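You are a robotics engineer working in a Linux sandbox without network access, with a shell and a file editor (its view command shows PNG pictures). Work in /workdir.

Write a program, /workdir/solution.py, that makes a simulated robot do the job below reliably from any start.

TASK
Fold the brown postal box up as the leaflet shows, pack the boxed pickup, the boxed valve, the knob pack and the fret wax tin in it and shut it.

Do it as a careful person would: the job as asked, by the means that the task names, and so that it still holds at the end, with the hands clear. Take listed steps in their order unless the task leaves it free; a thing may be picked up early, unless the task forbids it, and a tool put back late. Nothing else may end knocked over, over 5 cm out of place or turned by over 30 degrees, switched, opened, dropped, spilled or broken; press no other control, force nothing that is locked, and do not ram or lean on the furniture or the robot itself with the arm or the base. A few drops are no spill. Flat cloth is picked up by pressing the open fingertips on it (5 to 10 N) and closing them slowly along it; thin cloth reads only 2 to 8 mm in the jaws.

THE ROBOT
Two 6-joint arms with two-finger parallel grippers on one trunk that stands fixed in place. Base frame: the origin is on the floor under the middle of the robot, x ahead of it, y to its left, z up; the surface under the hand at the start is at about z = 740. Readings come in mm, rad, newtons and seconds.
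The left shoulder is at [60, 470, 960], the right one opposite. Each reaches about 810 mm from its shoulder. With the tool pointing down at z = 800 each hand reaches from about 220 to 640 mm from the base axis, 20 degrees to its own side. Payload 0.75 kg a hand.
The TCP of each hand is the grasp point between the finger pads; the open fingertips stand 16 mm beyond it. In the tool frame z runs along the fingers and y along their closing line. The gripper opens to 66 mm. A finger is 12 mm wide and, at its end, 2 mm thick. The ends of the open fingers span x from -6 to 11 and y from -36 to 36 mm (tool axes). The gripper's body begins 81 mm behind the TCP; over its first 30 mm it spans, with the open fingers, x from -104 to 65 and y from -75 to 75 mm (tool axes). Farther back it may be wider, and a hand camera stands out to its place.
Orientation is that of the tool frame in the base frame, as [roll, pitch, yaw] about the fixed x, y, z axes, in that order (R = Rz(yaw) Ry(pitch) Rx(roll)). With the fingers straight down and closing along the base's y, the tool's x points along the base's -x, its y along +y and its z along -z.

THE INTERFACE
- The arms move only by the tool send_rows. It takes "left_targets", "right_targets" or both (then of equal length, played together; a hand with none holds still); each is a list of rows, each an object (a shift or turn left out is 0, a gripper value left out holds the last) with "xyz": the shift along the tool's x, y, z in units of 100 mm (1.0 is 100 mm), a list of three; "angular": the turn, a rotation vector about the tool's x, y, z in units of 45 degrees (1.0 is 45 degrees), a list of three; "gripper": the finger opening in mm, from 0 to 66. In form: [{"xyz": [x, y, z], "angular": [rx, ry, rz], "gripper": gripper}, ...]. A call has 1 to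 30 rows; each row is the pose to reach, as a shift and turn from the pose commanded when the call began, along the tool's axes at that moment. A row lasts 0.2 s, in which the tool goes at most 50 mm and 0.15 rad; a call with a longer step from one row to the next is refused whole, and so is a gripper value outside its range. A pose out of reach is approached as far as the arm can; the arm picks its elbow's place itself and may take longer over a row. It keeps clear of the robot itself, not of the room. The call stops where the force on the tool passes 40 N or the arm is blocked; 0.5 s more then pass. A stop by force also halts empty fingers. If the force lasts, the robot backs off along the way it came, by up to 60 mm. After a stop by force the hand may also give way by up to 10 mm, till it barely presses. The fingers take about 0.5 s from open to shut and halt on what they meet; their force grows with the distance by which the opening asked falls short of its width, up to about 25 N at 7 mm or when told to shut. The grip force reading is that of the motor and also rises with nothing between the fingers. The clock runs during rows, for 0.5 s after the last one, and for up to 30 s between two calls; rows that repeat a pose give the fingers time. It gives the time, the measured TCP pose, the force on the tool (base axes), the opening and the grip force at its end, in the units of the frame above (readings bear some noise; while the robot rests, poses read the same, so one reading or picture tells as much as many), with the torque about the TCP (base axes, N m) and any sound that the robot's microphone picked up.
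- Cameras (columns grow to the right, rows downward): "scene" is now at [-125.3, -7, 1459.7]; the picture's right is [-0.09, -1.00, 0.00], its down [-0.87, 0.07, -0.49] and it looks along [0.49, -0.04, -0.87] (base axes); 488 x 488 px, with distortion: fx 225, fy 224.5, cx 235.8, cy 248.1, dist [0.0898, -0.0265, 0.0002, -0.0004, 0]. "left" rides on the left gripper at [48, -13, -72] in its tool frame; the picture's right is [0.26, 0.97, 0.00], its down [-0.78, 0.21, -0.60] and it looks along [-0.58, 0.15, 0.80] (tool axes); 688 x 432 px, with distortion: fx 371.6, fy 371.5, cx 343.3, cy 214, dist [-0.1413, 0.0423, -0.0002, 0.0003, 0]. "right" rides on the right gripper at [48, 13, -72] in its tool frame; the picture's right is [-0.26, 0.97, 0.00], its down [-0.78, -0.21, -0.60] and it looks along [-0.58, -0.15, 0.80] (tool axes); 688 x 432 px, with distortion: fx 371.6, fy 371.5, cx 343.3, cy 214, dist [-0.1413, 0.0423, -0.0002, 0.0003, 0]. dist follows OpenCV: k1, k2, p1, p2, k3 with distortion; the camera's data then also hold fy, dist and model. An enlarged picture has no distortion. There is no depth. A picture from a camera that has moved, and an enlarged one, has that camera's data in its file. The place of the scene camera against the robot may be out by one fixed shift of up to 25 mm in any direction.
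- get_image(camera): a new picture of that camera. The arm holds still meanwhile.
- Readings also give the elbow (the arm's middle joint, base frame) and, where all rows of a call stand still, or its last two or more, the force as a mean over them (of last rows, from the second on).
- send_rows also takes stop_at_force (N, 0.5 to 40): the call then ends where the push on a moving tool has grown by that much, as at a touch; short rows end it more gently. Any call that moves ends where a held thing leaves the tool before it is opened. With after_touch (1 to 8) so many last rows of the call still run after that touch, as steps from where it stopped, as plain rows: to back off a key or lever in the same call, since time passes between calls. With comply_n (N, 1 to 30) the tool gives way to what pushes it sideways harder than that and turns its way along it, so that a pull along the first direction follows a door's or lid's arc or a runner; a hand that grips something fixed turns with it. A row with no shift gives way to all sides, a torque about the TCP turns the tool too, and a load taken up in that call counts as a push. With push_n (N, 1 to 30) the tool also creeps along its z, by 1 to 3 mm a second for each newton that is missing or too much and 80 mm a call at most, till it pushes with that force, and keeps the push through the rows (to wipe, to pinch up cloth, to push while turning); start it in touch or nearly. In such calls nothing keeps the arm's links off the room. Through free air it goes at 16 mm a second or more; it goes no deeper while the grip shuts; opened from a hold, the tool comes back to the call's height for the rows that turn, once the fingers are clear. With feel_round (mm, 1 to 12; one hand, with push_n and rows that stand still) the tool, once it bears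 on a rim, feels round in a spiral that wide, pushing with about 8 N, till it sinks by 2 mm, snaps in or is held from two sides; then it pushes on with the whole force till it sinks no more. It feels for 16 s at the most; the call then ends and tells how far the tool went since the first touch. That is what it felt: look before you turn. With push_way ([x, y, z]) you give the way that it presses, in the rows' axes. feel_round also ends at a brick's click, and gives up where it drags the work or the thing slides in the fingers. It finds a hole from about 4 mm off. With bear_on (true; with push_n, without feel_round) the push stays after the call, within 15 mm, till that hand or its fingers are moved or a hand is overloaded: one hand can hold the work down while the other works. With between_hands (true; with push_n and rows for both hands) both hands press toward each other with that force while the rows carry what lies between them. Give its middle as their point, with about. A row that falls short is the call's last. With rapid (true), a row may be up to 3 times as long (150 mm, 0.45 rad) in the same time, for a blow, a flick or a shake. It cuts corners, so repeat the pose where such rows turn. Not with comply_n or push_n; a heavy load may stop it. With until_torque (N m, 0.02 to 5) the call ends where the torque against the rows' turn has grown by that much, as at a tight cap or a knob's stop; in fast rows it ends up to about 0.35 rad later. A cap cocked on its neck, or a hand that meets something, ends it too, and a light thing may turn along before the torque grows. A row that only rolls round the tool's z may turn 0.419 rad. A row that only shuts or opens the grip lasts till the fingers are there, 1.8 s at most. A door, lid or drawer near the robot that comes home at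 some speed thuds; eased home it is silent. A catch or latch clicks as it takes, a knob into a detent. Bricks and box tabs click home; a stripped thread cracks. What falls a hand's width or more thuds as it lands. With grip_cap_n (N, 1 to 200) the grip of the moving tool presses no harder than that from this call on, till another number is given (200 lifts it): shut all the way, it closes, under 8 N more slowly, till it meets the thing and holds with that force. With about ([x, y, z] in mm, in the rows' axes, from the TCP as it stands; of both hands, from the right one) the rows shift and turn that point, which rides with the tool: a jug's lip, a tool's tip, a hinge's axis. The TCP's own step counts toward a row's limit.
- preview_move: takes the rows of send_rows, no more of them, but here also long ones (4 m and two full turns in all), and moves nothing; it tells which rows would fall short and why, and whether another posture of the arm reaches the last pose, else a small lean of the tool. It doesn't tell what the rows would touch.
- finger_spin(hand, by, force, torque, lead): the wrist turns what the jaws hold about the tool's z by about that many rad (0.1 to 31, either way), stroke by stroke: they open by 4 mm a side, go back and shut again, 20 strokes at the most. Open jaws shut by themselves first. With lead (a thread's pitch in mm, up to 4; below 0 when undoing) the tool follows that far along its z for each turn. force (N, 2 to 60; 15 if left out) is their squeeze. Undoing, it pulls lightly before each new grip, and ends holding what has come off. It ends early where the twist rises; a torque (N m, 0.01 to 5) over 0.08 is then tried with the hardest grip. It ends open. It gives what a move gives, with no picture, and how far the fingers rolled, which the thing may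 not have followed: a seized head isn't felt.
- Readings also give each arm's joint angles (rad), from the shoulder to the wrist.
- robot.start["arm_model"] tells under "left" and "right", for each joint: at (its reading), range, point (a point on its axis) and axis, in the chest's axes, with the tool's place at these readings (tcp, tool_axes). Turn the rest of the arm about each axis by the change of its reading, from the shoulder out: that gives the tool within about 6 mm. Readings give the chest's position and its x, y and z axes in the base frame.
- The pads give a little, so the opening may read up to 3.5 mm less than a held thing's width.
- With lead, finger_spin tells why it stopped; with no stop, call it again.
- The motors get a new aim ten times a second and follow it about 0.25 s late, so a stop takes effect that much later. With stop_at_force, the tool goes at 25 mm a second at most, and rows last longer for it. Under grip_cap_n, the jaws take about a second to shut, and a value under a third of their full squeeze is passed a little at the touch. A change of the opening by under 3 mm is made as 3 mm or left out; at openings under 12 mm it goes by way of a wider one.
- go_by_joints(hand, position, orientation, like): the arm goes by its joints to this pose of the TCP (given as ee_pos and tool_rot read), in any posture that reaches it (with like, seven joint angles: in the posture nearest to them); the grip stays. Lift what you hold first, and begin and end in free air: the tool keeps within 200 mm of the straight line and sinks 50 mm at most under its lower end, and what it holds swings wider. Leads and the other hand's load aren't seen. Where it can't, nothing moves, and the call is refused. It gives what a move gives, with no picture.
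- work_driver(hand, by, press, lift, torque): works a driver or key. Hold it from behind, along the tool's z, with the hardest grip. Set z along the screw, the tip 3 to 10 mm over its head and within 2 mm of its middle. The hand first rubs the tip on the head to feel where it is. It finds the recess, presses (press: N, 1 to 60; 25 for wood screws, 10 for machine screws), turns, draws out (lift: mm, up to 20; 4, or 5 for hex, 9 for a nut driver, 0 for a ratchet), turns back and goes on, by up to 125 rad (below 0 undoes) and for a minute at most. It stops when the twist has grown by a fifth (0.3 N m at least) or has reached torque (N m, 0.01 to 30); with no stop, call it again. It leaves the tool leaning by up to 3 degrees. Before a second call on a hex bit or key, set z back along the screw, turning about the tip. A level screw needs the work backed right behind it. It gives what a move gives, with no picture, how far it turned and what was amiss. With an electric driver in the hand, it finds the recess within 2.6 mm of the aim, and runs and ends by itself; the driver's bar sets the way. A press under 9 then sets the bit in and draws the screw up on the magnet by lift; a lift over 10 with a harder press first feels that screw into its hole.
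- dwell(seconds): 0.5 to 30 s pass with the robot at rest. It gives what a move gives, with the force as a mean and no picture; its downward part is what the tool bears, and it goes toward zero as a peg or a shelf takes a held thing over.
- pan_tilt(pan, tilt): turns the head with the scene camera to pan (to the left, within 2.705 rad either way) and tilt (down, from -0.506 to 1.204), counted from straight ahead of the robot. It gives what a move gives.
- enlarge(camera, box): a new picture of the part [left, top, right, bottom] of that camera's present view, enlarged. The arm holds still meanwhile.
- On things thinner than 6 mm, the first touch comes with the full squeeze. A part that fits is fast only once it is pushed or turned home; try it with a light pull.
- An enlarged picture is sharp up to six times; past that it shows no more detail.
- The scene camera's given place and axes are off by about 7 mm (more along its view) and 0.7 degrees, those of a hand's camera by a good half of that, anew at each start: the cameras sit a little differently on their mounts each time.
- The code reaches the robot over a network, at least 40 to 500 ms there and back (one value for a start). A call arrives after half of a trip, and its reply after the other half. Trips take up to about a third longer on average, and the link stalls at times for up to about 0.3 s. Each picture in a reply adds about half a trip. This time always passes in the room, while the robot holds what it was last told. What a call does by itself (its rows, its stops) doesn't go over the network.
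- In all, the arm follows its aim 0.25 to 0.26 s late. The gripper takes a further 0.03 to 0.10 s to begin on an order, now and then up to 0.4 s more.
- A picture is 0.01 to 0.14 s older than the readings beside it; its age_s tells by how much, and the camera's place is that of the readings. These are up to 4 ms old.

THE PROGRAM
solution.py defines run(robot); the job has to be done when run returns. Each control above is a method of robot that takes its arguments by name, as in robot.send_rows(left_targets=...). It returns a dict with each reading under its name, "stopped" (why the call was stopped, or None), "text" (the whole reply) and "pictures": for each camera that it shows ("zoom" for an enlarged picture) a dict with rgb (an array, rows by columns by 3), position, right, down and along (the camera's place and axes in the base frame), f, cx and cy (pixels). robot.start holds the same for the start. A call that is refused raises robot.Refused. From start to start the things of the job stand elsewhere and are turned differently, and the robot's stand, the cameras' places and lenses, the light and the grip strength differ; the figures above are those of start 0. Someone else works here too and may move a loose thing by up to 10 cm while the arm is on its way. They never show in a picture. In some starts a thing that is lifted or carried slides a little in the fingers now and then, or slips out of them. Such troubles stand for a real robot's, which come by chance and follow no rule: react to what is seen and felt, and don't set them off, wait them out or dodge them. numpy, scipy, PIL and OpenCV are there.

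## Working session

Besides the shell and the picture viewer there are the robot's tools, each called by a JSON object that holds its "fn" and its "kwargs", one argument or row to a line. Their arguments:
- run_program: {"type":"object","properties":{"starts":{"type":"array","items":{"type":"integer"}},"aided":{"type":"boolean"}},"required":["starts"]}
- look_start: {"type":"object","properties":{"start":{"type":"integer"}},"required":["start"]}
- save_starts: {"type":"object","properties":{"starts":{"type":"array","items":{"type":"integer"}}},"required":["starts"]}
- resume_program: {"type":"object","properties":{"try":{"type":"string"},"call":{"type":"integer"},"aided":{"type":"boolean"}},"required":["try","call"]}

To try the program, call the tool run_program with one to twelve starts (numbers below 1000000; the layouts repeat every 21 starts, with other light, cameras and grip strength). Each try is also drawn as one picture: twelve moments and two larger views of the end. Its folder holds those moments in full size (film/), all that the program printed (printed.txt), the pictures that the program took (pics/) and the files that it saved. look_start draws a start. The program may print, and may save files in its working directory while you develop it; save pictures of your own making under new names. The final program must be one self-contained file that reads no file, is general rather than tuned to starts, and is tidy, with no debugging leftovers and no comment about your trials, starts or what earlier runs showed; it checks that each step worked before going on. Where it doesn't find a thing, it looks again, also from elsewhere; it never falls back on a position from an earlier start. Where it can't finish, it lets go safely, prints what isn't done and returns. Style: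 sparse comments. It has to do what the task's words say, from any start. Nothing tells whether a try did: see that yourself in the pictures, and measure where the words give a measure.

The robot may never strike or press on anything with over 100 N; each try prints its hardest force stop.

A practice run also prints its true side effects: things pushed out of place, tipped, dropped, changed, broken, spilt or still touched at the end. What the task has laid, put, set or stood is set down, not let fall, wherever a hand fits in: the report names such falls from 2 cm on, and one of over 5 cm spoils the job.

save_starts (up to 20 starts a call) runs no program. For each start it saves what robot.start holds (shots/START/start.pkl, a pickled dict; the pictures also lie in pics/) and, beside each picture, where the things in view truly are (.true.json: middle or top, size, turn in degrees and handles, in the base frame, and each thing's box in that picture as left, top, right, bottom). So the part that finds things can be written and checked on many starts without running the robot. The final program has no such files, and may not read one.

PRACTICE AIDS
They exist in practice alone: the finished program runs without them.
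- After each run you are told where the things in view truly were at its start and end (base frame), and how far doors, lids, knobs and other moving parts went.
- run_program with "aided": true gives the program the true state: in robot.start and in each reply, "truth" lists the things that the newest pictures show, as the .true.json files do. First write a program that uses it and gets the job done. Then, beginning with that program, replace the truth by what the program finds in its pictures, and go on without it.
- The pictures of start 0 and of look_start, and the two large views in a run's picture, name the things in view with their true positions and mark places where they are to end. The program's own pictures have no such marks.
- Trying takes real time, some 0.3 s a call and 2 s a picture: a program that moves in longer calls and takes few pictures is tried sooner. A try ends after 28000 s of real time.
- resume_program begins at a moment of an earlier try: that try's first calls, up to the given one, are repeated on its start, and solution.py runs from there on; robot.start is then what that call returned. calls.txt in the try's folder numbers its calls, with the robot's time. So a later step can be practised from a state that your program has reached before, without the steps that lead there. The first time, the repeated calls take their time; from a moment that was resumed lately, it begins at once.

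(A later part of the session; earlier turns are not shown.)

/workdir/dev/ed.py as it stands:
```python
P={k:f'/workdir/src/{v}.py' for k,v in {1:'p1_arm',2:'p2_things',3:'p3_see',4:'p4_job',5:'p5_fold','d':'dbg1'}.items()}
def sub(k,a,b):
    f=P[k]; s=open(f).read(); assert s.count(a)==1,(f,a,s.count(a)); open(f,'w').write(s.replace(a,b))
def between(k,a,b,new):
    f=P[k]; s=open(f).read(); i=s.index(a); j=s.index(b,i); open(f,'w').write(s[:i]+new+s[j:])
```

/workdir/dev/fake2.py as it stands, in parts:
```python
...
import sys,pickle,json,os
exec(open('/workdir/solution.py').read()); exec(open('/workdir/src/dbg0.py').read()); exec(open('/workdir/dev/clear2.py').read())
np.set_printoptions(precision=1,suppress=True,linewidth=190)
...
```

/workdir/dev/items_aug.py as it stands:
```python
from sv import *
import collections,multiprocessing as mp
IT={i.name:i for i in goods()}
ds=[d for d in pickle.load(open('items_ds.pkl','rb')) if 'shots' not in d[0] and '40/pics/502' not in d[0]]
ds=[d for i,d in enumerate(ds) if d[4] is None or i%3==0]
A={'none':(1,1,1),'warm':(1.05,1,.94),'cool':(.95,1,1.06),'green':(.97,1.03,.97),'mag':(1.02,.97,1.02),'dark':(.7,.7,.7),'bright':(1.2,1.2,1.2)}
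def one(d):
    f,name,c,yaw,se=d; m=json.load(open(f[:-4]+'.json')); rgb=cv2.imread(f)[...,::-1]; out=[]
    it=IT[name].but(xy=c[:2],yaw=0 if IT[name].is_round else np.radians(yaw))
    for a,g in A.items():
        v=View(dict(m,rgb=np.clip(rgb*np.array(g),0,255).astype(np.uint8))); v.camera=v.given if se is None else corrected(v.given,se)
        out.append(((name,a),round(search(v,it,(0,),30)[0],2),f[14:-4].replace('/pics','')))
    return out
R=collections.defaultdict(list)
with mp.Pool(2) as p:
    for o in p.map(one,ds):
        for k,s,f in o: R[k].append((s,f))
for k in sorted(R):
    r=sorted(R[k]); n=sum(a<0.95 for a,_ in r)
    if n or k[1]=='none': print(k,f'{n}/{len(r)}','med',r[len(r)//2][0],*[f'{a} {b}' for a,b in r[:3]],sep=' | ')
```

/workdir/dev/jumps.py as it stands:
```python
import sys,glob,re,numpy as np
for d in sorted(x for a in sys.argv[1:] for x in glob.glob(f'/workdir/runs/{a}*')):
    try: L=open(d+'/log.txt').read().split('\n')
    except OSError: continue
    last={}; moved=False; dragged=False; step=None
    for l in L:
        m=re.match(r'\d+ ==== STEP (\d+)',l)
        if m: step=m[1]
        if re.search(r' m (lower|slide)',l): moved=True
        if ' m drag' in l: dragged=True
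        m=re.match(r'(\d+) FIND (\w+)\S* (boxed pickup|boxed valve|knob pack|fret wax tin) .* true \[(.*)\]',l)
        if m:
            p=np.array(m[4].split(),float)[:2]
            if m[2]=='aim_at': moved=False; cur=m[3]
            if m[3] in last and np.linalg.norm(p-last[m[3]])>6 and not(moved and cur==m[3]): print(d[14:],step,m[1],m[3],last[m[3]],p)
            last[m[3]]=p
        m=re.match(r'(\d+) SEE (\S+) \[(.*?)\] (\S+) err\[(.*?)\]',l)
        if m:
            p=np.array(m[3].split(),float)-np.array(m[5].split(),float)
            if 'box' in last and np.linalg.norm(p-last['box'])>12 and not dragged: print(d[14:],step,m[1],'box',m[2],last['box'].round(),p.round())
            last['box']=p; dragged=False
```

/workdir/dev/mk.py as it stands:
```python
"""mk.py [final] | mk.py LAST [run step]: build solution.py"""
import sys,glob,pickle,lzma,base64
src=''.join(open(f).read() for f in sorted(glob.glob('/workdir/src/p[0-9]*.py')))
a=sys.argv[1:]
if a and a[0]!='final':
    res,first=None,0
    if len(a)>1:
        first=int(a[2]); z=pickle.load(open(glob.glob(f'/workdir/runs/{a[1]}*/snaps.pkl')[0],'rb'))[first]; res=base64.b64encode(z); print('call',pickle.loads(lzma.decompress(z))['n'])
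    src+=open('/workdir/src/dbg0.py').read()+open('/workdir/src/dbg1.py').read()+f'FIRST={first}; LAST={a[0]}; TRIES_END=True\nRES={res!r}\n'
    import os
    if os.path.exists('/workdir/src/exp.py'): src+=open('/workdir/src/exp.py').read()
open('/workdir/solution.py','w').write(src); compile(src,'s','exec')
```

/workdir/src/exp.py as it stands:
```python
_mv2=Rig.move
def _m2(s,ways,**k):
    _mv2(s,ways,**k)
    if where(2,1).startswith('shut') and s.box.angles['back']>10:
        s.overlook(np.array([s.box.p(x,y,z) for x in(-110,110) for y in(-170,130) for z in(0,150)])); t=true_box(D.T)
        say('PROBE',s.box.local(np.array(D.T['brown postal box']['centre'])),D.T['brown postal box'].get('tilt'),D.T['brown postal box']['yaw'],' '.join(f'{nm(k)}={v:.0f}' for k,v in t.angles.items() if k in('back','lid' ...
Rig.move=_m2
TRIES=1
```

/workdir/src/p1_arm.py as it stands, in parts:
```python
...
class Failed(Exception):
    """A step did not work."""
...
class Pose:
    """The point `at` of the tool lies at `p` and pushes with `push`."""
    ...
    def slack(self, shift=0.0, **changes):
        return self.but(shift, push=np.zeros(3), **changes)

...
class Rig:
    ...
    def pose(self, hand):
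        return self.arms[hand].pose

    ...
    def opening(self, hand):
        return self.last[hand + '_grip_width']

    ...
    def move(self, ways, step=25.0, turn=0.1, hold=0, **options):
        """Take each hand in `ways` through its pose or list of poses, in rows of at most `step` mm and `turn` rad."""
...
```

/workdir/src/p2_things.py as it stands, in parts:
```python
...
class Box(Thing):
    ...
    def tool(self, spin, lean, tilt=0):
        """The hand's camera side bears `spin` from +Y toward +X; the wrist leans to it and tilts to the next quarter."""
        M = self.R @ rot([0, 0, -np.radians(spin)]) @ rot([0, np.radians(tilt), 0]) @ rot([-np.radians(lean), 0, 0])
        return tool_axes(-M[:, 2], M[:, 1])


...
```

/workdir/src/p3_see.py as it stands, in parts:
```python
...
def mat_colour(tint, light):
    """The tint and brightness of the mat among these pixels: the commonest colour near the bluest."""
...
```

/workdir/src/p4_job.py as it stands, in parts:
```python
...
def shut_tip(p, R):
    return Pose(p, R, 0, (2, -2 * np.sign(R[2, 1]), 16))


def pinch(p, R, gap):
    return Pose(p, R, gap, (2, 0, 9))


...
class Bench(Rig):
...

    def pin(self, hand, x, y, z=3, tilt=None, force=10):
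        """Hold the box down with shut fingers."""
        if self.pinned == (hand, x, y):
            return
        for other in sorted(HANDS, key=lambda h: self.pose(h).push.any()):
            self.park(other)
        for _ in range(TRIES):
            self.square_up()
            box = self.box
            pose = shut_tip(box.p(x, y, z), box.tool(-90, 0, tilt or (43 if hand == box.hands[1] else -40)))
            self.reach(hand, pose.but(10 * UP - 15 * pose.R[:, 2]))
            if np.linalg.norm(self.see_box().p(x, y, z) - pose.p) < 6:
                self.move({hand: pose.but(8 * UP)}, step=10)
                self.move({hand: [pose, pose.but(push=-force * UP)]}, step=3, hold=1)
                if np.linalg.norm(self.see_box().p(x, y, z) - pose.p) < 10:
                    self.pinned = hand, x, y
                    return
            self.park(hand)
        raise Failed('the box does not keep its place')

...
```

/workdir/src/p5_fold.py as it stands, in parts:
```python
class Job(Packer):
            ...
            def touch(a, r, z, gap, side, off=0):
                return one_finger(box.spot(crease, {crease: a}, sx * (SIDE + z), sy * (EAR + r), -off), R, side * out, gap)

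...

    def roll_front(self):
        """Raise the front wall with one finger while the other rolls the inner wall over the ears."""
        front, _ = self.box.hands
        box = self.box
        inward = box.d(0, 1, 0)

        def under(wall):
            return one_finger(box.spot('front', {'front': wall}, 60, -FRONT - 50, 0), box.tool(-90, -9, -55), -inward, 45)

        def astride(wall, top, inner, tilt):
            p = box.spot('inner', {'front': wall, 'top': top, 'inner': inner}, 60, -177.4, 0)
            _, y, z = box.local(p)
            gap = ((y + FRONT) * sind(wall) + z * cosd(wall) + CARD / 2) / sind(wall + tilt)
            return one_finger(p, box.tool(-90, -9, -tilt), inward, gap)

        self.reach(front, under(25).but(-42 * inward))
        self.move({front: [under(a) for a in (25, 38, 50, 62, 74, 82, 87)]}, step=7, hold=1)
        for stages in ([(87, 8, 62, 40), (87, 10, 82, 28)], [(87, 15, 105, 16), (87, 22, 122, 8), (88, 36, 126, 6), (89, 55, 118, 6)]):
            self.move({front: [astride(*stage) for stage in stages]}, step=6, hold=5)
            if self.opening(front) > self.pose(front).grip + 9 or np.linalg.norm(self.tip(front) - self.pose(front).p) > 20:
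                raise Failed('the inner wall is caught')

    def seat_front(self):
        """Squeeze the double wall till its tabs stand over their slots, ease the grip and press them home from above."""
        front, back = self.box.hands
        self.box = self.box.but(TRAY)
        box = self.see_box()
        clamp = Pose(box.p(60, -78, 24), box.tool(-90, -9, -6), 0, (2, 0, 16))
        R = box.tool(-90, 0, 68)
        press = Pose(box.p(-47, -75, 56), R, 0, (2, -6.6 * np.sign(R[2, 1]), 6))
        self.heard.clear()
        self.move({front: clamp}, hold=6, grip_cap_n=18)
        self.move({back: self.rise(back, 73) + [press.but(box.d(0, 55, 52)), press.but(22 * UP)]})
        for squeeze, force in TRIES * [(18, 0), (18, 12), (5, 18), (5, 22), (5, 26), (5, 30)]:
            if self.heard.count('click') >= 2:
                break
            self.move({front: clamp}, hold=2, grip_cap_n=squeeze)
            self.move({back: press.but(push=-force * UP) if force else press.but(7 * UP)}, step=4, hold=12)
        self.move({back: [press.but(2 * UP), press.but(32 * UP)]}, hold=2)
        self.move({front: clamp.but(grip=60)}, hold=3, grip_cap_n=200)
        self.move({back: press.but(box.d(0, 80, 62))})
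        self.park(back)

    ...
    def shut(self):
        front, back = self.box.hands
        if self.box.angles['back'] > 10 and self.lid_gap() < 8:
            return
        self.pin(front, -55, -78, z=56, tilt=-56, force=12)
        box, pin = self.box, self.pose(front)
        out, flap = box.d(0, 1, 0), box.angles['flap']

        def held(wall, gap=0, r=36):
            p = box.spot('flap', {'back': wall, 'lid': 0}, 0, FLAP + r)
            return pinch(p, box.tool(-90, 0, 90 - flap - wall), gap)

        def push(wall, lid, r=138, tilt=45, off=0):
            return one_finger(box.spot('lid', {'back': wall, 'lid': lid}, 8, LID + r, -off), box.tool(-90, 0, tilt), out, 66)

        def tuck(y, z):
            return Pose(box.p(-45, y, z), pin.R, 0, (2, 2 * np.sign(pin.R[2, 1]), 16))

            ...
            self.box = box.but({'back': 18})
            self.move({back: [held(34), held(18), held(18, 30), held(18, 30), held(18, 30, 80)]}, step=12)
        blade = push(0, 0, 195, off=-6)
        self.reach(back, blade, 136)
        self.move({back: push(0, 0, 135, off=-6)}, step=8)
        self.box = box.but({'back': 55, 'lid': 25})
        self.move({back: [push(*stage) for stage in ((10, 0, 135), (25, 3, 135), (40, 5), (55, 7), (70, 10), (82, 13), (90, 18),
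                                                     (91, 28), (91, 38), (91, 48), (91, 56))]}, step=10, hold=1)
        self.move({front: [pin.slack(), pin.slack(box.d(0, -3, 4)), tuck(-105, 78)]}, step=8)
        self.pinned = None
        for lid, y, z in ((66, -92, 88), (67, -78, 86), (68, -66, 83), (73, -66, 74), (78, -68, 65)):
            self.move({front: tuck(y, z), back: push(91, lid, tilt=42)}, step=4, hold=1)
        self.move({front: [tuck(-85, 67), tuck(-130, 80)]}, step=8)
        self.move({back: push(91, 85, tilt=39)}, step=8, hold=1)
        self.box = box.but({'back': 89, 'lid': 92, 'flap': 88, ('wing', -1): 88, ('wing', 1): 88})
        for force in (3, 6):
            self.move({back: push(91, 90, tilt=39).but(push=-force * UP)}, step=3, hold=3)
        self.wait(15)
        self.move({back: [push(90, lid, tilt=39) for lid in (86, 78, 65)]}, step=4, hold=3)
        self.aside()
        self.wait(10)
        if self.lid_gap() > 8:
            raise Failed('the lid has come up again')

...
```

View /workdir/pics/m.png

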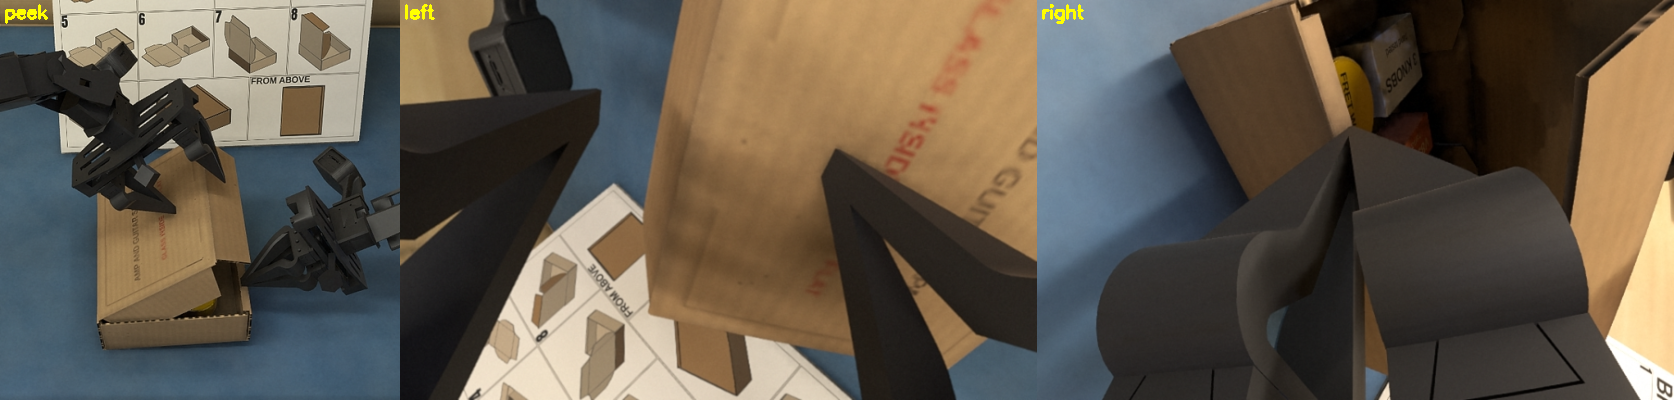

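```bash
cd /workdir/dev; python3 - <<'E'
import glob,re,numpy as np,collections
R=collections.defaultdict(list)
for d in sorted(glob.glob('/workdir/runs/04[78]_*')+glob.glob('/workdir/runs/05[01]_*')):
    L=open(d+'/log.txt').read().split('STEP 18')
    if len(L)<2: continue
    ms=[l for l in L[1].split('\n') if ' m shut' in l]
    for i,l in enumerate(ms[-14:]):
        R[i].append(max(np.linalg.norm(np.array(e.split(),float)) for e in re.findall(r'e\[(.*?)\]',l)))
for i,v in R.items(): print(i,len(v),np.round(np.percentile(v,[50,90,100]),1),end='; ')
E
python3 - <<'E'
import sys; sys.path.insert(0,'/workdir/dev')
from ed import *
sub(4,"def pinch(p, R, gap):",'''def flank(p, R):
    """The flat outside of the lower of the shut fingers is at p; a tip could stick in a seam."""
    return Pose(p, R, 0, (2, -6.6 * np.sign(R[2, 1]), 6))


def pinch(p, R, gap):''')
sub(4,"def pin(self, hand, x, y, z=3, tilt=None, force=10):","def pin(self, hand, x, y, z=3, tilt=None, touch=shut_tip):")
sub(4,"pose = shut_tip(box.p(x, y, z), box.tool(-90, 0, tilt or","pose = touch(box.p(x, y, z), box.tool(-90, 0, tilt or")
sub(4,"pose.but(push=-force * UP)]}, step=3, hold=1)","pose.but(push=-10 * UP)]}, step=3, hold=1)")
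sub(5,'''        R = box.tool(-90, 0, 68)
        press = Pose(box.p(-47, -75, 56), R, 0, (2, -6.6 * np.sign(R[2, 1]), 6))
''','''        press = flank(box.p(-47, -75, 56), box.tool(-90, 0, 68))
''')
sub(5,"self.pin(front, -55, -78, z=56, tilt=-56, force=12)","self.pin(front, -55, -77, z=56, tilt=-61, touch=flank)")
sub(5,"            return Pose(box.p(-45, y, z), pin.R, 0, (2, 2 * np.sign(pin.R[2, 1]), 16))","            return Pose(box.p(-45, y, z), box.tool(-90, 0, -56), 0, (2, 2 * np.sign(pin.R[2, 1]), 16))")
sub(5,"[pin.slack(), pin.slack(box.d(0, -3, 4)), tuck(-105, 78)]","[pin.slack(), pin.slack(box.d(0, -3, 6)), tuck(-105, 78)]")
sub(5,'''back: push(91, lid, tilt=42)}, step=4, hold=1)
''','''back: push(91, lid, tilt=42)}, step=4, hold=1)
            self.check_course(11, front, back)
''')
sub(5,'''        self.move({back: push(91, 85, tilt=39)}, step=8, hold=1)
''','''        self.move({back: push(91, 85, tilt=39)}, step=8, hold=1)
        self.check_course(11, back)
''')
sub(5,'''            if self.opening(front) > self.pose(front).grip + 9 or np.linalg.norm(self.tip(front) - self.pose(front).p) > 20:
''','''            self.check_course(20, front)
            if self.opening(front) > self.pose(front).grip + 9:
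''')
sub(5,'''    def roll_front(self):''','''    def check_course(self, limit, *hands):
        if any(np.linalg.norm(self.tip(hand) - self.pose(hand).p) > limit for hand in hands):
            raise Failed('the card is in the way of a finger')

    def roll_front(self):''')
E
python3 mk.py final;  for n in 27 29; do (ONLY="[0,1,2,3,4,5,6,7,9,10,11,12,13,18]" timeout 280 python3 fake2.py $n > /tmp/f$n.txt 2>&1; grep -vE "\|" /tmp/f$n.txt | tail -2;  grep -E "\|" /tmp/f$n.txt | grep -E "shut" | cut -c1-170 | head -12) & done; wait
```

```text
0 17 [2.5 3.3 3.8]; 1 17 [1.5 2.  2.1]; 2 17 [3.8 4.8 5.1]; 3 17 [1.5 2.8 3.3]; 4 17 [3.7 4.9 5.2]; 5 17 [2.6 3.3 3.9]; 6 17 [2.6 3.4 4.3]; 7 17 [2.8 3.6 4.5]; 8 17 [2.8 3.6 4.8]; 9 17 [1.6 2.7 3.6]; 10 17 [2.2 3.1 3.2]; 11 17 [3.3 4.4 4.5]; 12 17 [3.6 4.4 4.8]; 13 17 [6.  7.1 8.3]; The box is folded, packed and shut.
calls 247 rows 2216
   pin:843 < shut:1439 | l.fing-front:1 l.fing-top:1 l.fing-inner:1 l.fing-e--:2
   reach:757 < shut:1454 | l.fing-front:1 l.fing-top:1 l.fing-inner:1 l.fing-e--:2
   reach:758 < shut:1454 | l.fing-front:1 l.fing-top:1 l.fing-inner:1 l.fing-e--:2
   shut:1455 | l.fing-front:1 l.fing-top:1 l.fing-inner:1 l.fing-e--:2
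   shut:1456 | l.fing-front:1 l.fing-top:1 l.fing-inner:1 l.fing-e--:2 r.fing-flap:-1
   shut:1458 | l.fing-front:1 l.fing-top:1 l.fing-inner:1 l.fing-e--:2 r.fing-flap:-1
   shut:1460 | l.fing-front:1 l.fing-top:1 l.fing-inner:1 l.fing-e--:2 r.fing-flap:-1
   reach:757 < shut:1462 | l.fing-front:1 l.fing-top:1 l.fing-inner:1 l.fing-e--:2
   reach:758 < shut:1462 | l.fing-front:1 l.fing-top:1 l.fing-inner:1 l.fing-e--:2
   shut:1463 | l.fing-front:1 l.fing-top:1 l.fing-inner:1 l.fing-e--:2 r.fing-flap:-1 r.fing-lid:-1
   shut:1465 | l.fing-front:1 l.fing-top:1 l.fing-inner:1 l.fing-e--:2 r.rail-flap:-1 r.fing-flap:-1 r.fing-lid:-1
   shut:1467 | l.fing-front:1 l.fing-top:1 l.fing-inner:1 l.fing-e--:2
The box is folded, packed and shut.
calls 247 rows 2217
   pin:843 < shut:1439 | r.fing-front:1 r.fing-top:1 r.fing-inner:1 r.fing-e--:2
   reach:757 < shut:1454 | r.fing-front:1 r.fing-top:1 r.fing-inner:1 r.fing-e--:2
   reach:758 < shut:1454 | r.fing-front:1 r.fing-top:1 r.fing-inner:1 r.fing-e--:2
   shut:1455 | r.fing-front:1 r.fing-top:1 r.fing-inner:1 r.fing-e--:2
   shut:1456 | l.fing-flap:-1 r.fing-front:1 r.fing-top:1 r.fing-inner:1 r.fing-e--:2
   shut:1458 | r.fing-front:1 r.fing-top:1 r.fing-inner:1 r.fing-e--:2 l.fing-flap:-1
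   shut:1460 | r.fing-front:1 r.fing-top:1 r.fing-inner:1 r.fing-e--:2 l.fing-flap:-1
   reach:757 < shut:1462 | r.fing-front:1 r.fing-top:1 r.fing-inner:1 r.fing-e--:2
   reach:758 < shut:1462 | r.fing-front:1 r.fing-top:1 r.fing-inner:1 r.fing-e--:2
   shut:1463 | l.fing-flap:-1 r.fing-front:1 r.fing-top:1 r.fing-inner:1 r.fing-e--:2 l.fing-lid:-1
   shut:1465 | r.fing-front:1 r.fing-top:1 r.fing-inner:1 r.fing-e--:2 l.rail-flap:-1 l.fing-flap:-1 l.fing-lid:-1
   shut:1467 | r.fing-front:1 r.fing-top:1 r.fing-inner:1 r.fing-e--:2
```

```bash
cd /workdir/dev; python3 - <<'E'
from ed import *
s=open(P[5]).read().replace("check_course(11,","check_course(9,"); open(P[5],'w').write(s)
E
for r in 48 45; do grep -E "seat_front" ../runs/051_start$r/log.txt | cut -c1-130 | sed 's/<fold_front:[0-9]*//;s/<logged:[0-9]*//'; done
```

```text
449 SEE seat_front:1289 [402.   32.9] 180.4 err[ 2.2 -2.1] -0.2 s+=90(87) e+-=90 e++=90(86) s-=90 e--=90 e-+=90(88
450   m seat_front:1294 l [ 60. -78.  24.] e[ 0.   2.8 13.1] g13.5/0 F[-10.  -8.  16.]
451   m seat_front:1295 r [-47. -75.  78.] e[-1.1  2.9 -3.9] g0.0/0 F[-5.  7.  3.]
452   m seat_front:1299 l [ 60. -78.  24.] e[ 3.2  3.2 11.4] g10.4/0 F[-0.  0. 14.]
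453   m seat_front:1300 r [-47. -75.  63.] e[ 0.3  0.1 -2. ] g0.0/0 F[-4.  6.  4.]
454   m seat_front:1299 l [ 60. -78.  24.] e[ 2.9  3.1 10.4] g10.1/0 F[-9. -8. 13.]
455   m seat_front:1300 r [-47. -75.  56.] e[-0.2 -0.7  1. ] g0.0/0 F[-4.  4. 17.]
456   m seat_front:1299 l [ 60. -78.  24.] e[3.5 2.6 9.8] g9.4/0 F[-3. -2. 11.]
457   m seat_front:1300 r [-47. -75.  56.] e[ 0.7 -0.4 -0.7] g0.0/0 F[-3.  3. 20.]
458 HEARD ['heard: click, click'] move:255<seat_front:1299
458   m seat_front:1299 l [ 60. -78.  24.] e[3.5 1.2 6.6] g9.6/0 F[-2. -1. 10.]
459   m seat_front:1300 r [-47. -75.  56.] e[ 0.7 -0.6 -1.4] g0.0/0 F[ 0. -1. 24.]
460   m seat_front:1301 r [-47. -75.  88.] e[-1.  -0.  -4.4] g0.0/0 F[ 7. -7. -6.]
461   m seat_front:1302 l [ 60. -78.  24.] e[ 1.9 -1.2 -2.2] g60.3/60 F[3. 2. 2.]
462   m seat_front:1303 r [-47.   5. 118.] e[-1.2 -0.9 -2. ] g0.0/0 F[ 6. -7. -5.]
315 SEE seat_front:1289 [402.  -33.6] 0.2 err[ 2.4 -2.8] -0.3 s+=90(87) e+-=90 e++=90(88) s-=90 e--=90 e-+=90(88) 
316   m seat_front:1294 r [ 60. -78.  24.] e[-0.4  1.7  8.3] g11.1/0 F[-14. -10.  14.]
317   m seat_front:1295 l [-47. -75.  78.] e[-2.2  2.4 -3.2] g0.0/0 F[-6.  8.  4.]
318   m seat_front:1299 r [ 60. -78.  24.] e[0.4 2.  7.5] g10.1/0 F[-10.  -7.  11.]
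319   m seat_front:1300 l [-47. -75.  63.] e[-0.8 -0.3 -2.5] g0.0/0 F[-3.  5.  3.]
320   m seat_front:1299 r [ 60. -78.  24.] e[2.  1.9 6.9] g9.5/0 F[-0. -0. 13.]
321   m seat_front:1300 l [-47. -75.  56.] e[-1.3 -0.6  0.5] g0.0/0 F[-2.  1. 16.]
322   m seat_front:1299 r [ 60. -78.  24.] e[2.6 1.2 5.8] g9.4/0 F[-8. -5.  9.]
323 HEARD ['heard: click, click'] move:255<seat_front:1300
323   m seat_front:1300 l [-47. -75.  56.] e[-1.4 -0.6 -0.9] g0.0/0 F[-0.  0. 20.]
324   m seat_front:1301 l [-47. -75.  88.] e[-2.   0.8 -2.7] g0.0/0 F[ 4. -7. -5.]
325   m seat_front:1302 r [ 60. -78.  24.] e[ 1.5 -1.  -3.1] g59.7/60 F[2. 2. 2.]
326   m seat_front:1303 l [-47.   5. 118.] e[-1.2 -0.7 -1.3] g0.0/0 F[ 5. -7. -6.]
```

```bash
cd /workdir/dev; python3 - <<'E'
from ed import *
sub(5,"        self.move({back: [press.but(2 * UP), press.but(32 * UP)]}, hold=2)\n","        self.move({back: press.but(push=-26 * UP)}, hold=12)\n        self.move({back: [press.but(2 * UP), press.but(32 * UP)]}, hold=2)\n")
E
rm -f ../src/exp.py
python3 mk.py 18
```

```text
(no output)
```

{"fn": "run_program", "kwargs": {
  "starts": [42,64,65,67,69,70],
  "aided": true
}}

```text
start 42: the program ran to its end; ended at 1229 s after 546 calls; force stops 0; side effects: none; picture: runs/055_start42/film.png
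truly, at the start (base frame, mm): brown postal box middle [436.0, -85.0, 741.0], turned 2.0 degrees; boxed pickup middle [492.0, -532.0, 752.0], turned 61.0 degrees; brown postal box inside top [436.0, -83.0, 743.0], turned 2.0 degrees; boxed valve middle [292.0, -380.0, 753.0], turned 47.0 degrees; knob pack middle [282.0, 264.0, 751.0], turned 91.0 degrees; fret wax tin middle [428.0, 317.0, 750.0], turned -113.0 degrees; brown postal box inner wall middle [443.0, -252.0, 741.0], turned to -0.0 degrees (shut 90.0, open 0.0); brown postal box wall top middle [442.0, -223.0, 741.0], turned to -0.0 degrees (shut 90.0, open 0.0); brown postal box front wall middle [440.0, -193.0, 741.0], turned to -0.0 degrees (shut 90.0, open 0.0); brown postal box left front ear middle [317.0, -197.0, 741.0], turned to -0.0 degrees (shut 90.0, open 0.0); brown postal box right front ear middle [563.0, -188.0, 741.0], turned to -0.0 degrees (shut 90.0, open 0.0); brown postal box left back ear middle [309.0, 18.0, 741.0], turned to 0.0 degrees (shut 90.0, open 0.0); brown postal box left lid wing middle [316.0, 125.0, 741.0], turned to 0.0 degrees (shut 90.0, open 0.0); brown postal box left side middle [313.0, -90.0, 741.0], turned to 0.0 degrees (shut 90.0, open 0.0); brown postal box back wall middle [432.0, 23.0, 741.0], turned to -0.0 degrees (shut 90.0, open 0.0); brown postal box lid middle [428.0, 126.0, 741.0], turned to 0.0 degrees (shut 90.0, open 0.0)
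truly, at the end (base frame, mm): brown postal box middle [412.0, -23.0, 741.0], turned 1.0 degrees; fret wax tin middle [369.0, -54.0, 753.0], turned -176.0 degrees; brown postal box wall top middle [414.0, -102.0, 795.0], turned to 88.8 degrees (shut 90.0, open 0.0); brown postal box left front ear middle [347.0, -103.0, 768.0], turned to 89.6 degrees (shut 90.0, open 0.0); brown postal box front wall middle [414.0, -105.0, 768.0], turned to 89.5 degrees (shut 90.0, open 0.0); brown postal box inner wall middle [414.0, -98.0, 769.0], turned to 90.4 degrees (shut 90.0, open 0.0); brown postal box lid flap middle [414.0, -93.0, 766.0], turned to 85.6 degrees (shut 90.0, open 0.0); brown postal box left back ear middle [343.0, 54.0, 768.0], turned to 89.5 degrees (shut 90.0, open 0.0); brown postal box back wall middle [411.0, 59.0, 768.0], turned to 88.2 degrees (shut 90.0, open 0.0)
truly, parts that move: brown postal box inner wall turns from 90 (shut) to 0 (open) degrees: -0 at the start, -0 to 90.4 on the way, 90.4 at the end; brown postal box wall top turns from 90 (shut) to 0 (open) degrees: -0 at the start, -0 to 89.1 on the way, 88.8 at the end; brown postal box front wall turns from 90 (shut) to 0 (open) degrees: -0 at the start, -0 to 90.4 on the way, 89.5 at the end; brown postal box left front ear turns from 90 (shut) to 0 (open) degrees: -0 at the start, -0 to 90.5 on the way, 89.6 at the end; brown postal box right front ear turns from 90 (shut) to 0 (open) degrees: -0 at the start, -0 to 90.5 on the way, 89.6 at the end; brown postal box left back ear turns from 90 (shut) to 0 (open) degrees: 0 at the start, 0 to 89.5 on the way, 89.5 at the end; brown postal box left lid wing turns from 90 (shut) to 0 (open) degrees: 0 at the start, 0 to 88.1 on the way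, 88.1 at the end; brown postal box left side turns from 90 (shut) to 0 (open) degrees: 0 at the start, 0 to 89.7 on the way, 89.7 at the end
make room: the thing is not in the fingers
ALL DONE

start 64: the program ran to its end; ended at 1128 s after 505 calls; force stops 0; side effects: none; picture: runs/055_start64/film.png
truly, at the start (base frame, mm): brown postal box middle [459.0, -112.0, 741.0], turned 1.0 degrees; boxed pickup middle [280.0, -342.0, 752.0], turned 104.0 degrees; brown postal box inside top [459.0, -110.0, 743.0], turned 1.0 degrees; boxed valve middle [332.0, -440.0, 753.0], turned 163.0 degrees; knob pack middle [361.0, 341.0, 751.0], turned -65.0 degrees; fret wax tin middle [546.0, 321.0, 750.0], turned -108.0 degrees; brown postal box left lid wing middle [342.0, 101.0, 741.0], turned to 0.0 degrees (shut 90.0, open 0.0); brown postal box left front ear middle [339.0, -222.0, 741.0], turned to -0.0 degrees (shut 90.0, open 0.0); brown postal box left back ear middle [334.0, -7.0, 741.0], turned to 0.0 degrees (shut 90.0, open 0.0); brown postal box front wall middle [462.0, -220.0, 741.0], turned to -0.0 degrees (shut 90.0, open 0.0); brown postal box wall top middle [462.0, -250.0, 741.0], turned to -0.0 degrees (shut 90.0, open 0.0); brown postal box left side middle [336.0, -114.0, 741.0], turned to 0.0 degrees (shut 90.0, open 0.0); brown postal box inner wall middle [463.0, -279.0, 741.0], turned to -0.0 degrees (shut 90.0, open 0.0); brown postal box lid middle [455.0, 100.0, 741.0], turned to 0.0 degrees (shut 90.0, open 0.0); brown postal box back wall middle [457.0, -3.0, 741.0], turned to -0.0 degrees (shut 90.0, open 0.0); brown postal box lid flap middle [453.0, 198.0, 741.0], turned to 0.0 degrees (shut 90.0, open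 0.0)
truly, at the end (base frame, mm): brown postal box middle [410.0, -28.0, 741.0], turned 0.0 degrees; fret wax tin middle [366.0, -57.0, 753.0], turned -167.0 degrees; brown postal box wall top middle [410.0, -107.0, 795.0], turned to 84.2 degrees (shut 90.0, open 0.0); brown postal box left front ear middle [343.0, -106.0, 768.0], turned to 89.6 degrees (shut 90.0, open 0.0); brown postal box front wall middle [410.0, -110.0, 768.0], turned to 89.5 degrees (shut 90.0, open 0.0); brown postal box inner wall middle [410.0, -103.0, 769.0], turned to 95.0 degrees (shut 90.0, open 0.0); brown postal box lid flap middle [410.0, -98.0, 766.0], turned to 85.7 degrees (shut 90.0, open 0.0); brown postal box left back ear middle [343.0, 51.0, 768.0], turned to 89.5 degrees (shut 90.0, open 0.0); brown postal box back wall middle [411.0, 54.0, 768.0], turned to 88.2 degrees (shut 90.0, open 0.0)
truly, parts that move: brown postal box left lid wing turns from 90 (shut) to 0 (open) degrees: 0 at the start, 0 to 143.6 on the way, 88.1 at the end; brown postal box left front ear turns from 90 (shut) to 0 (open) degrees: -0 at the start, -45.6 to 157 on the way, 89.6 at the end; brown postal box left back ear turns from 90 (shut) to 0 (open) degrees: 0 at the start, -45.6 to 153.5 on the way, 89.5 at the end; brown postal box front wall turns from 90 (shut) to 0 (open) degrees: -0 at the start, -0.1 to 90.5 on the way, 89.5 at the end; brown postal box wall top turns from 90 (shut) to 0 (open) degrees: -0 at the start, -0.1 to 86.4 on the way, 84.2 at the end; brown postal box left side turns from 90 (shut) to 0 (open) degrees: 0 at the start, 0 to 151.3 on the way, 89.7 at the end; brown postal box inner wall turns from 90 (shut) to 0 (open) degrees: -0 at the start, -0 to 128.8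 on the way, 95 at the end; brown postal box lid turns from 90 (shut) to 0 (open) degrees: 0 at the start, -1.8 to 94.2 on the way, 94.2 at the end
ALL DONE

start 65: the program ran to its end; ended at 1256 s after 525 calls; force stops 0; side effects: none; picture: runs/055_start65/film.png
truly, at the start (base frame, mm): brown postal box middle [418.0, -69.0, 741.0], turned 20.0 degrees; boxed pickup middle [309.0, -349.0, 752.0], turned -135.0 degrees; brown postal box inside top [417.0, -67.0, 743.0], turned 20.0 degrees; boxed valve middle [529.0, -338.0, 753.0], turned 143.0 degrees; knob pack middle [399.0, 326.0, 751.0], turned -20.0 degrees; fret wax tin middle [600.0, 150.0, 750.0], turned 102.0 degrees; brown postal box left front ear middle [339.0, -212.0, 741.0], turned to -0.0 degrees (shut 90.0, open 0.0); brown postal box front wall middle [455.0, -170.0, 741.0], turned to -0.0 degrees (shut 90.0, open 0.0); brown postal box wall top middle [465.0, -199.0, 741.0], turned to -0.0 degrees (shut 90.0, open 0.0); brown postal box left side middle [302.0, -111.0, 741.0], turned to 0.0 degrees (shut 90.0, open 0.0); brown postal box left lid wing middle [239.0, 95.0, 741.0], turned to 0.0 degrees (shut 90.0, open 0.0); brown postal box inner wall middle [475.0, -226.0, 741.0], turned to -0.0 degrees (shut 90.0, open 0.0); brown postal box lid middle [345.0, 130.0, 741.0], turned to -0.0 degrees (shut 90.0, open 0.0); brown postal box left back ear middle [265.0, -10.0, 741.0], turned to 0.0 degrees (shut 90.0, open 0.0); brown postal box back wall middle [381.0, 33.0, 741.0], turned to -0.0 degrees (shut 90.0, open 0.0); brown postal box lid flap middle [312.0, 222.0, 741.0], turned to 0.0 degrees (shut 90.0, open 0.0)
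truly, at the end (base frame, mm): brown postal box middle [416.0, -36.0, 741.0], turned -12.0 degrees; fret wax tin middle [367.0, -53.0, 753.0], turned 2.0 degrees; brown postal box wall top middle [400.0, -113.0, 795.0], turned to 87.8 degrees (shut 90.0, open 0.0); brown postal box front wall middle [399.0, -116.0, 768.0], turned to 89.5 degrees (shut 90.0, open 0.0); brown postal box inner wall middle [401.0, -109.0, 769.0], turned to 91.4 degrees (shut 90.0, open 0.0); brown postal box left front ear middle [334.0, -99.0, 768.0], turned to 89.6 degrees (shut 90.0, open 0.0); brown postal box lid flap middle [402.0, -104.0, 766.0], turned to 85.1 degrees (shut 90.0, open 0.0)
truly, parts that move: brown postal box left front ear turns from 90 (shut) to 0 (open) degrees: -0 at the start, -50 to 158.1 on the way, 89.6 at the end; brown postal box front wall turns from 90 (shut) to 0 (open) degrees: -0 at the start, -0.1 to 90.5 on the way, 89.5 at the end; brown postal box wall top turns from 90 (shut) to 0 (open) degrees: -0 at the start, -0.1 to 89 on the way, 87.8 at the end; brown postal box left side turns from 90 (shut) to 0 (open) degrees: 0 at the start, 0 to 152.2 on the way, 89.7 at the end; brown postal box left lid wing turns from 90 (shut) to 0 (open) degrees: 0 at the start, -0.2 to 143.6 on the way, 88.1 at the end; brown postal box inner wall turns from 90 (shut) to 0 (open) degrees: -0 at the start, -0 to 128.1 on the way, 91.4 at the end; brown postal box lid turns from 90 (shut) to 0 (open) degrees: -0 at the start, -0.1 to 94.7 on the way, 94.7 at the end; brown postal box left back ear turns from 90 (shut) to 0 (open) degrees: 0 at the start, -49.9 to 152.9 on the way, 89.5 at the end
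ALL DONE

start 67: the program ran to its end; ended at 1258 s after 521 calls; force stops 0; side effects: none; picture: runs/055_start67/film.png
truly, at the start (base frame, mm): brown postal box middle [432.0, -72.0, 741.0], turned -7.0 degrees; boxed pickup middle [406.0, -391.0, 752.0], turned 162.0 degrees; brown postal box inside top [432.0, -71.0, 743.0], turned -7.0 degrees; boxed valve middle [554.0, -317.0, 753.0], turned 7.0 degrees; knob pack middle [558.0, 336.0, 751.0], turned 116.0 degrees; fret wax tin middle [275.0, 217.0, 750.0], turned -134.0 degrees; brown postal box lid middle [458.0, 137.0, 741.0], turned to 0.0 degrees (shut 90.0, open 0.0); brown postal box left lid wing middle [347.0, 155.0, 741.0], turned to 0.0 degrees (shut 90.0, open 0.0); brown postal box back wall middle [445.0, 35.0, 741.0], turned to -0.0 degrees (shut 90.0, open 0.0); brown postal box left back ear middle [323.0, 50.0, 741.0], turned to 0.0 degrees (shut 90.0, open 0.0); brown postal box lid flap middle [470.0, 235.0, 741.0], turned to 0.0 degrees (shut 90.0, open 0.0); brown postal box right lid wing middle [570.0, 127.0, 741.0], turned to 0.0 degrees (shut 90.0, open 0.0); brown postal box wall top middle [415.0, -209.0, 741.0], turned to -0.0 degrees (shut 90.0, open 0.0); brown postal box front wall middle [419.0, -180.0, 741.0], turned to -0.0 degrees (shut 90.0, open 0.0); brown postal box inner wall middle [411.0, -239.0, 741.0], turned to -0.0 degrees (shut 90.0, open 0.0); brown postal box left front ear middle [297.0, -164.0, 741.0], turned to -0.0 degrees (shut 90.0, open 0.0)
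truly, at the end (base frame, mm): brown postal box middle [405.0, -29.0, 741.0], turned 0.0 degrees; fret wax tin middle [361.0, -60.0, 753.0], turned 16.0 degrees; brown postal box wall top middle [405.0, -108.0, 795.0], turned to 88.4 degrees (shut 90.0, open 0.0); brown postal box front wall middle [405.0, -111.0, 768.0], turned to 89.5 degrees (shut 90.0, open 0.0); brown postal box inner wall middle [405.0, -104.0, 769.0], turned to 90.8 degrees (shut 90.0, open 0.0); brown postal box lid flap middle [405.0, -99.0, 766.0], turned to 85.8 degrees (shut 90.0, open 0.0); brown postal box left back ear middle [338.0, 50.0, 768.0], turned to 89.5 degrees (shut 90.0, open 0.0); brown postal box back wall middle [405.0, 53.0, 768.0], turned to 88.4 degrees (shut 90.0, open 0.0)
truly, parts that move: brown postal box lid turns from 90 (shut) to 0 (open) degrees: 0 at the start, -0.1 to 94.1 on the way, 94.1 at the end; brown postal box left lid wing turns from 90 (shut) to 0 (open) degrees: 0 at the start, 0 to 143.2 on the way, 88.1 at the end; brown postal box back wall turns from 90 (shut) to 0 (open) degrees: -0 at the start, -1.6 to 90.5 on the way, 88.4 at the end; brown postal box left back ear turns from 90 (shut) to 0 (open) degrees: 0 at the start, -44.4 to 153.3 on the way, 89.5 at the end; brown postal box lid flap turns from 90 (shut) to 0 (open) degrees: 0 at the start, -23.4 to 131.2 on the way, 85.8 at the end; brown postal box right lid wing turns from 90 (shut) to 0 (open) degrees: 0 at the start, 0 to 145 on the way, 88.1 at the end; brown postal box wall top turns from 90 (shut) to 0 (open) degrees: -0 at the start, -0.2 to 90.6 on the way, 88.4 at the end; brown postal box front wall turns from 90 (shut) to 0 (open) degrees: -0 at the start, -0.1 to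 90.5 on the way, 89.5 at the end
ALL DONE

start 69: the program ran to its end; ended at 1132 s after 522 calls; force stops 0; side effects: none; picture: runs/055_start69/film.png
truly, at the start (base frame, mm): brown postal box middle [435.0, 65.0, 741.0], turned 156.0 degrees; boxed pickup middle [389.0, -360.0, 752.0], turned -29.0 degrees; brown postal box inside top [434.0, 64.0, 743.0], turned 156.0 degrees; boxed valve middle [619.0, -367.0, 753.0], turned -23.0 degrees; knob pack middle [534.0, 439.0, 751.0], turned -97.0 degrees; fret wax tin middle [316.0, 314.0, 750.0], turned 108.0 degrees; brown postal box lid middle [350.0, -129.0, 741.0], turned to 0.0 degrees (shut 90.0, open 0.0); brown postal box back wall middle [391.0, -34.0, 741.0], turned to -0.0 degrees (shut 90.0, open 0.0); brown postal box right lid wing middle [246.0, -87.0, 741.0], turned to 0.0 degrees (shut 90.0, open 0.0); brown postal box lid flap middle [311.0, -219.0, 741.0], turned to 0.0 degrees (shut 90.0, open 0.0); brown postal box right back ear middle [279.0, 16.0, 741.0], turned to 0.0 degrees (shut 90.0, open 0.0); brown postal box left lid wing middle [452.0, -177.0, 741.0], turned to 0.0 degrees (shut 90.0, open 0.0); brown postal box right side middle [322.0, 114.0, 741.0], turned to 0.0 degrees (shut 90.0, open 0.0); brown postal box right front ear middle [365.0, 213.0, 741.0], turned to -0.0 degrees (shut 90.0, open 0.0); brown postal box left back ear middle [504.0, -83.0, 741.0], turned to 0.0 degrees (shut 90.0, open 0.0); brown postal box front wall middle [478.0, 164.0, 741.0], turned to -0.0 degrees (shut 90.0, open 0.0)
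truly, at the end (base frame, mm): brown postal box middle [414.0, 29.0, 741.0], turned 177.0 degrees; fret wax tin middle [456.0, -20.0, 753.0], turned -136.0 degrees; brown postal box wall top middle [418.0, 108.0, 795.0], turned to 88.3 degrees (shut 90.0, open 0.0); brown postal box right front ear middle [351.0, 111.0, 768.0], turned to 89.6 degrees (shut 90.0, open 0.0); brown postal box front wall middle [418.0, 111.0, 768.0], turned to 89.5 degrees (shut 90.0, open 0.0); brown postal box inner wall middle [418.0, 104.0, 769.0], turned to 90.9 degrees (shut 90.0, open 0.0); brown postal box lid flap middle [417.0, 99.0, 766.0], turned to 85.4 degrees (shut 90.0, open 0.0); brown postal box right back ear middle [343.0, -46.0, 768.0], turned to 89.5 degrees (shut 90.0, open 0.0); brown postal box back wall middle [410.0, -53.0, 768.0], turned to 88.1 degrees (shut 90.0, open 0.0)
truly, parts that move: brown postal box lid turns from 90 (shut) to 0 (open) degrees: 0 at the start, -0.1 to 94.4 on the way, 94.4 at the end; brown postal box back wall turns from 90 (shut) to 0 (open) degrees: -0 at the start, -1.6 to 90.5 on the way, 88.1 at the end; brown postal box right lid wing turns from 90 (shut) to 0 (open) degrees: 0 at the start, -0.7 to 144.9 on the way, 88.1 at the end; brown postal box lid flap turns from 90 (shut) to 0 (open) degrees: 0 at the start, -24.4 to 131.2 on the way, 85.4 at the end; brown postal box right back ear turns from 90 (shut) to 0 (open) degrees: 0 at the start, -47.6 to 155 on the way, 89.5 at the end; brown postal box left lid wing turns from 90 (shut) to 0 (open) degrees: 0 at the start, 0 to 145.7 on the way, 88.1 at the end; brown postal box right side turns from 90 (shut) to 0 (open) degrees: 0 at the start, 0 to 151.9 on the way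, 89.6 at the end; brown postal box right front ear turns from 90 (shut) to 0 (open) degrees: -0 at the start, -47.7 to 156.4 on the way, 89.6 at the end
ALL DONE

start 70: the program ran to its end; ended at 1219 s after 537 calls; force stops 0; side effects: none; picture: runs/055_start70/film.png
truly, at the start (base frame, mm): brown postal box middle [336.0, -80.0, 741.0], turned -27.0 degrees; boxed pickup middle [390.0, -394.0, 752.0], turned -38.0 degrees; brown postal box inside top [336.0, -78.0, 743.0], turned -27.0 degrees; boxed valve middle [507.0, -339.0, 753.0], turned 124.0 degrees; knob pack middle [354.0, 298.0, 751.0], turned -29.0 degrees; fret wax tin middle [540.0, 320.0, 750.0], turned 53.0 degrees; brown postal box left back ear middle [276.0, 73.0, 741.0], turned to 0.0 degrees (shut 90.0, open 0.0); brown postal box front wall middle [286.0, -176.0, 741.0], turned to -0.0 degrees (shut 90.0, open 0.0); brown postal box wall top middle [272.0, -202.0, 741.0], turned to -0.0 degrees (shut 90.0, open 0.0); brown postal box left side middle [226.0, -23.0, 741.0], turned to 0.0 degrees (shut 90.0, open 0.0); brown postal box back wall middle [385.0, 17.0, 741.0], turned to -0.0 degrees (shut 90.0, open 0.0); brown postal box inner wall middle [258.0, -228.0, 741.0], turned to -0.0 degrees (shut 90.0, open 0.0); brown postal box left lid wing middle [334.0, 163.0, 741.0], turned to 0.0 degrees (shut 90.0, open 0.0); brown postal box right front ear middle [395.0, -232.0, 741.0], turned to -0.0 degrees (shut 90.0, open 0.0); brown postal box right side middle [445.0, -136.0, 741.0], turned to 0.0 degrees (shut 90.0, open 0.0); brown postal box lid middle [433.0, 108.0, 741.0], turned to 0.0 degrees (shut 90.0, open 0.0)
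truly, at the end (base frame, mm): brown postal box middle [405.0, -25.0, 741.0], turned 0.0 degrees; fret wax tin middle [361.0, -52.0, 753.0], turned -8.0 degrees; brown postal box wall top middle [406.0, -104.0, 795.0], turned to 81.7 degrees (shut 90.0, open 0.0); brown postal box left front ear middle [338.0, -104.0, 768.0], turned to 89.6 degrees (shut 90.0, open 0.0); brown postal box front wall middle [406.0, -107.0, 768.0], turned to 89.5 degrees (shut 90.0, open 0.0); brown postal box inner wall middle [406.0, -100.0, 769.0], turned to 97.5 degrees (shut 90.0, open 0.0); brown postal box lid flap middle [406.0, -95.0, 766.0], turned to 85.1 degrees (shut 90.0, open 0.0); brown postal box left back ear middle [337.0, 53.0, 768.0], turned to 89.5 degrees (shut 90.0, open 0.0); brown postal box back wall middle [405.0, 57.0, 768.0], turned to 87.7 degrees (shut 90.0, open 0.0)
truly, parts that move: brown postal box left back ear turns from 90 (shut) to 0 (open) degrees: 0 at the start, -52.2 to 153.7 on the way, 89.5 at the end; brown postal box front wall turns from 90 (shut) to 0 (open) degrees: -0 at the start, -0.1 to 90.5 on the way, 89.5 at the end; brown postal box wall top turns from 90 (shut) to 0 (open) degrees: -0 at the start, -0.1 to 83.9 on the way, 81.7 at the end; brown postal box left side turns from 90 (shut) to 0 (open) degrees: 0 at the start, 0 to 152.5 on the way, 89.7 at the end; brown postal box back wall turns from 90 (shut) to 0 (open) degrees: -0 at the start, -2 to 90.5 on the way, 87.7 at the end; brown postal box inner wall turns from 90 (shut) to 0 (open) degrees: -0 at the start, -0 to 129.7 on the way, 97.5 at the end; brown postal box left lid wing turns from 90 (shut) to 0 (open) degrees: 0 at the start, 0 to 144 on the way, 88.1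 at the end; brown postal box right front ear turns from 90 (shut) to 0 (open) degrees: -0 at the start, -27.4 to 157.3 on the way, 89.6 at the end
ALL DONE
```

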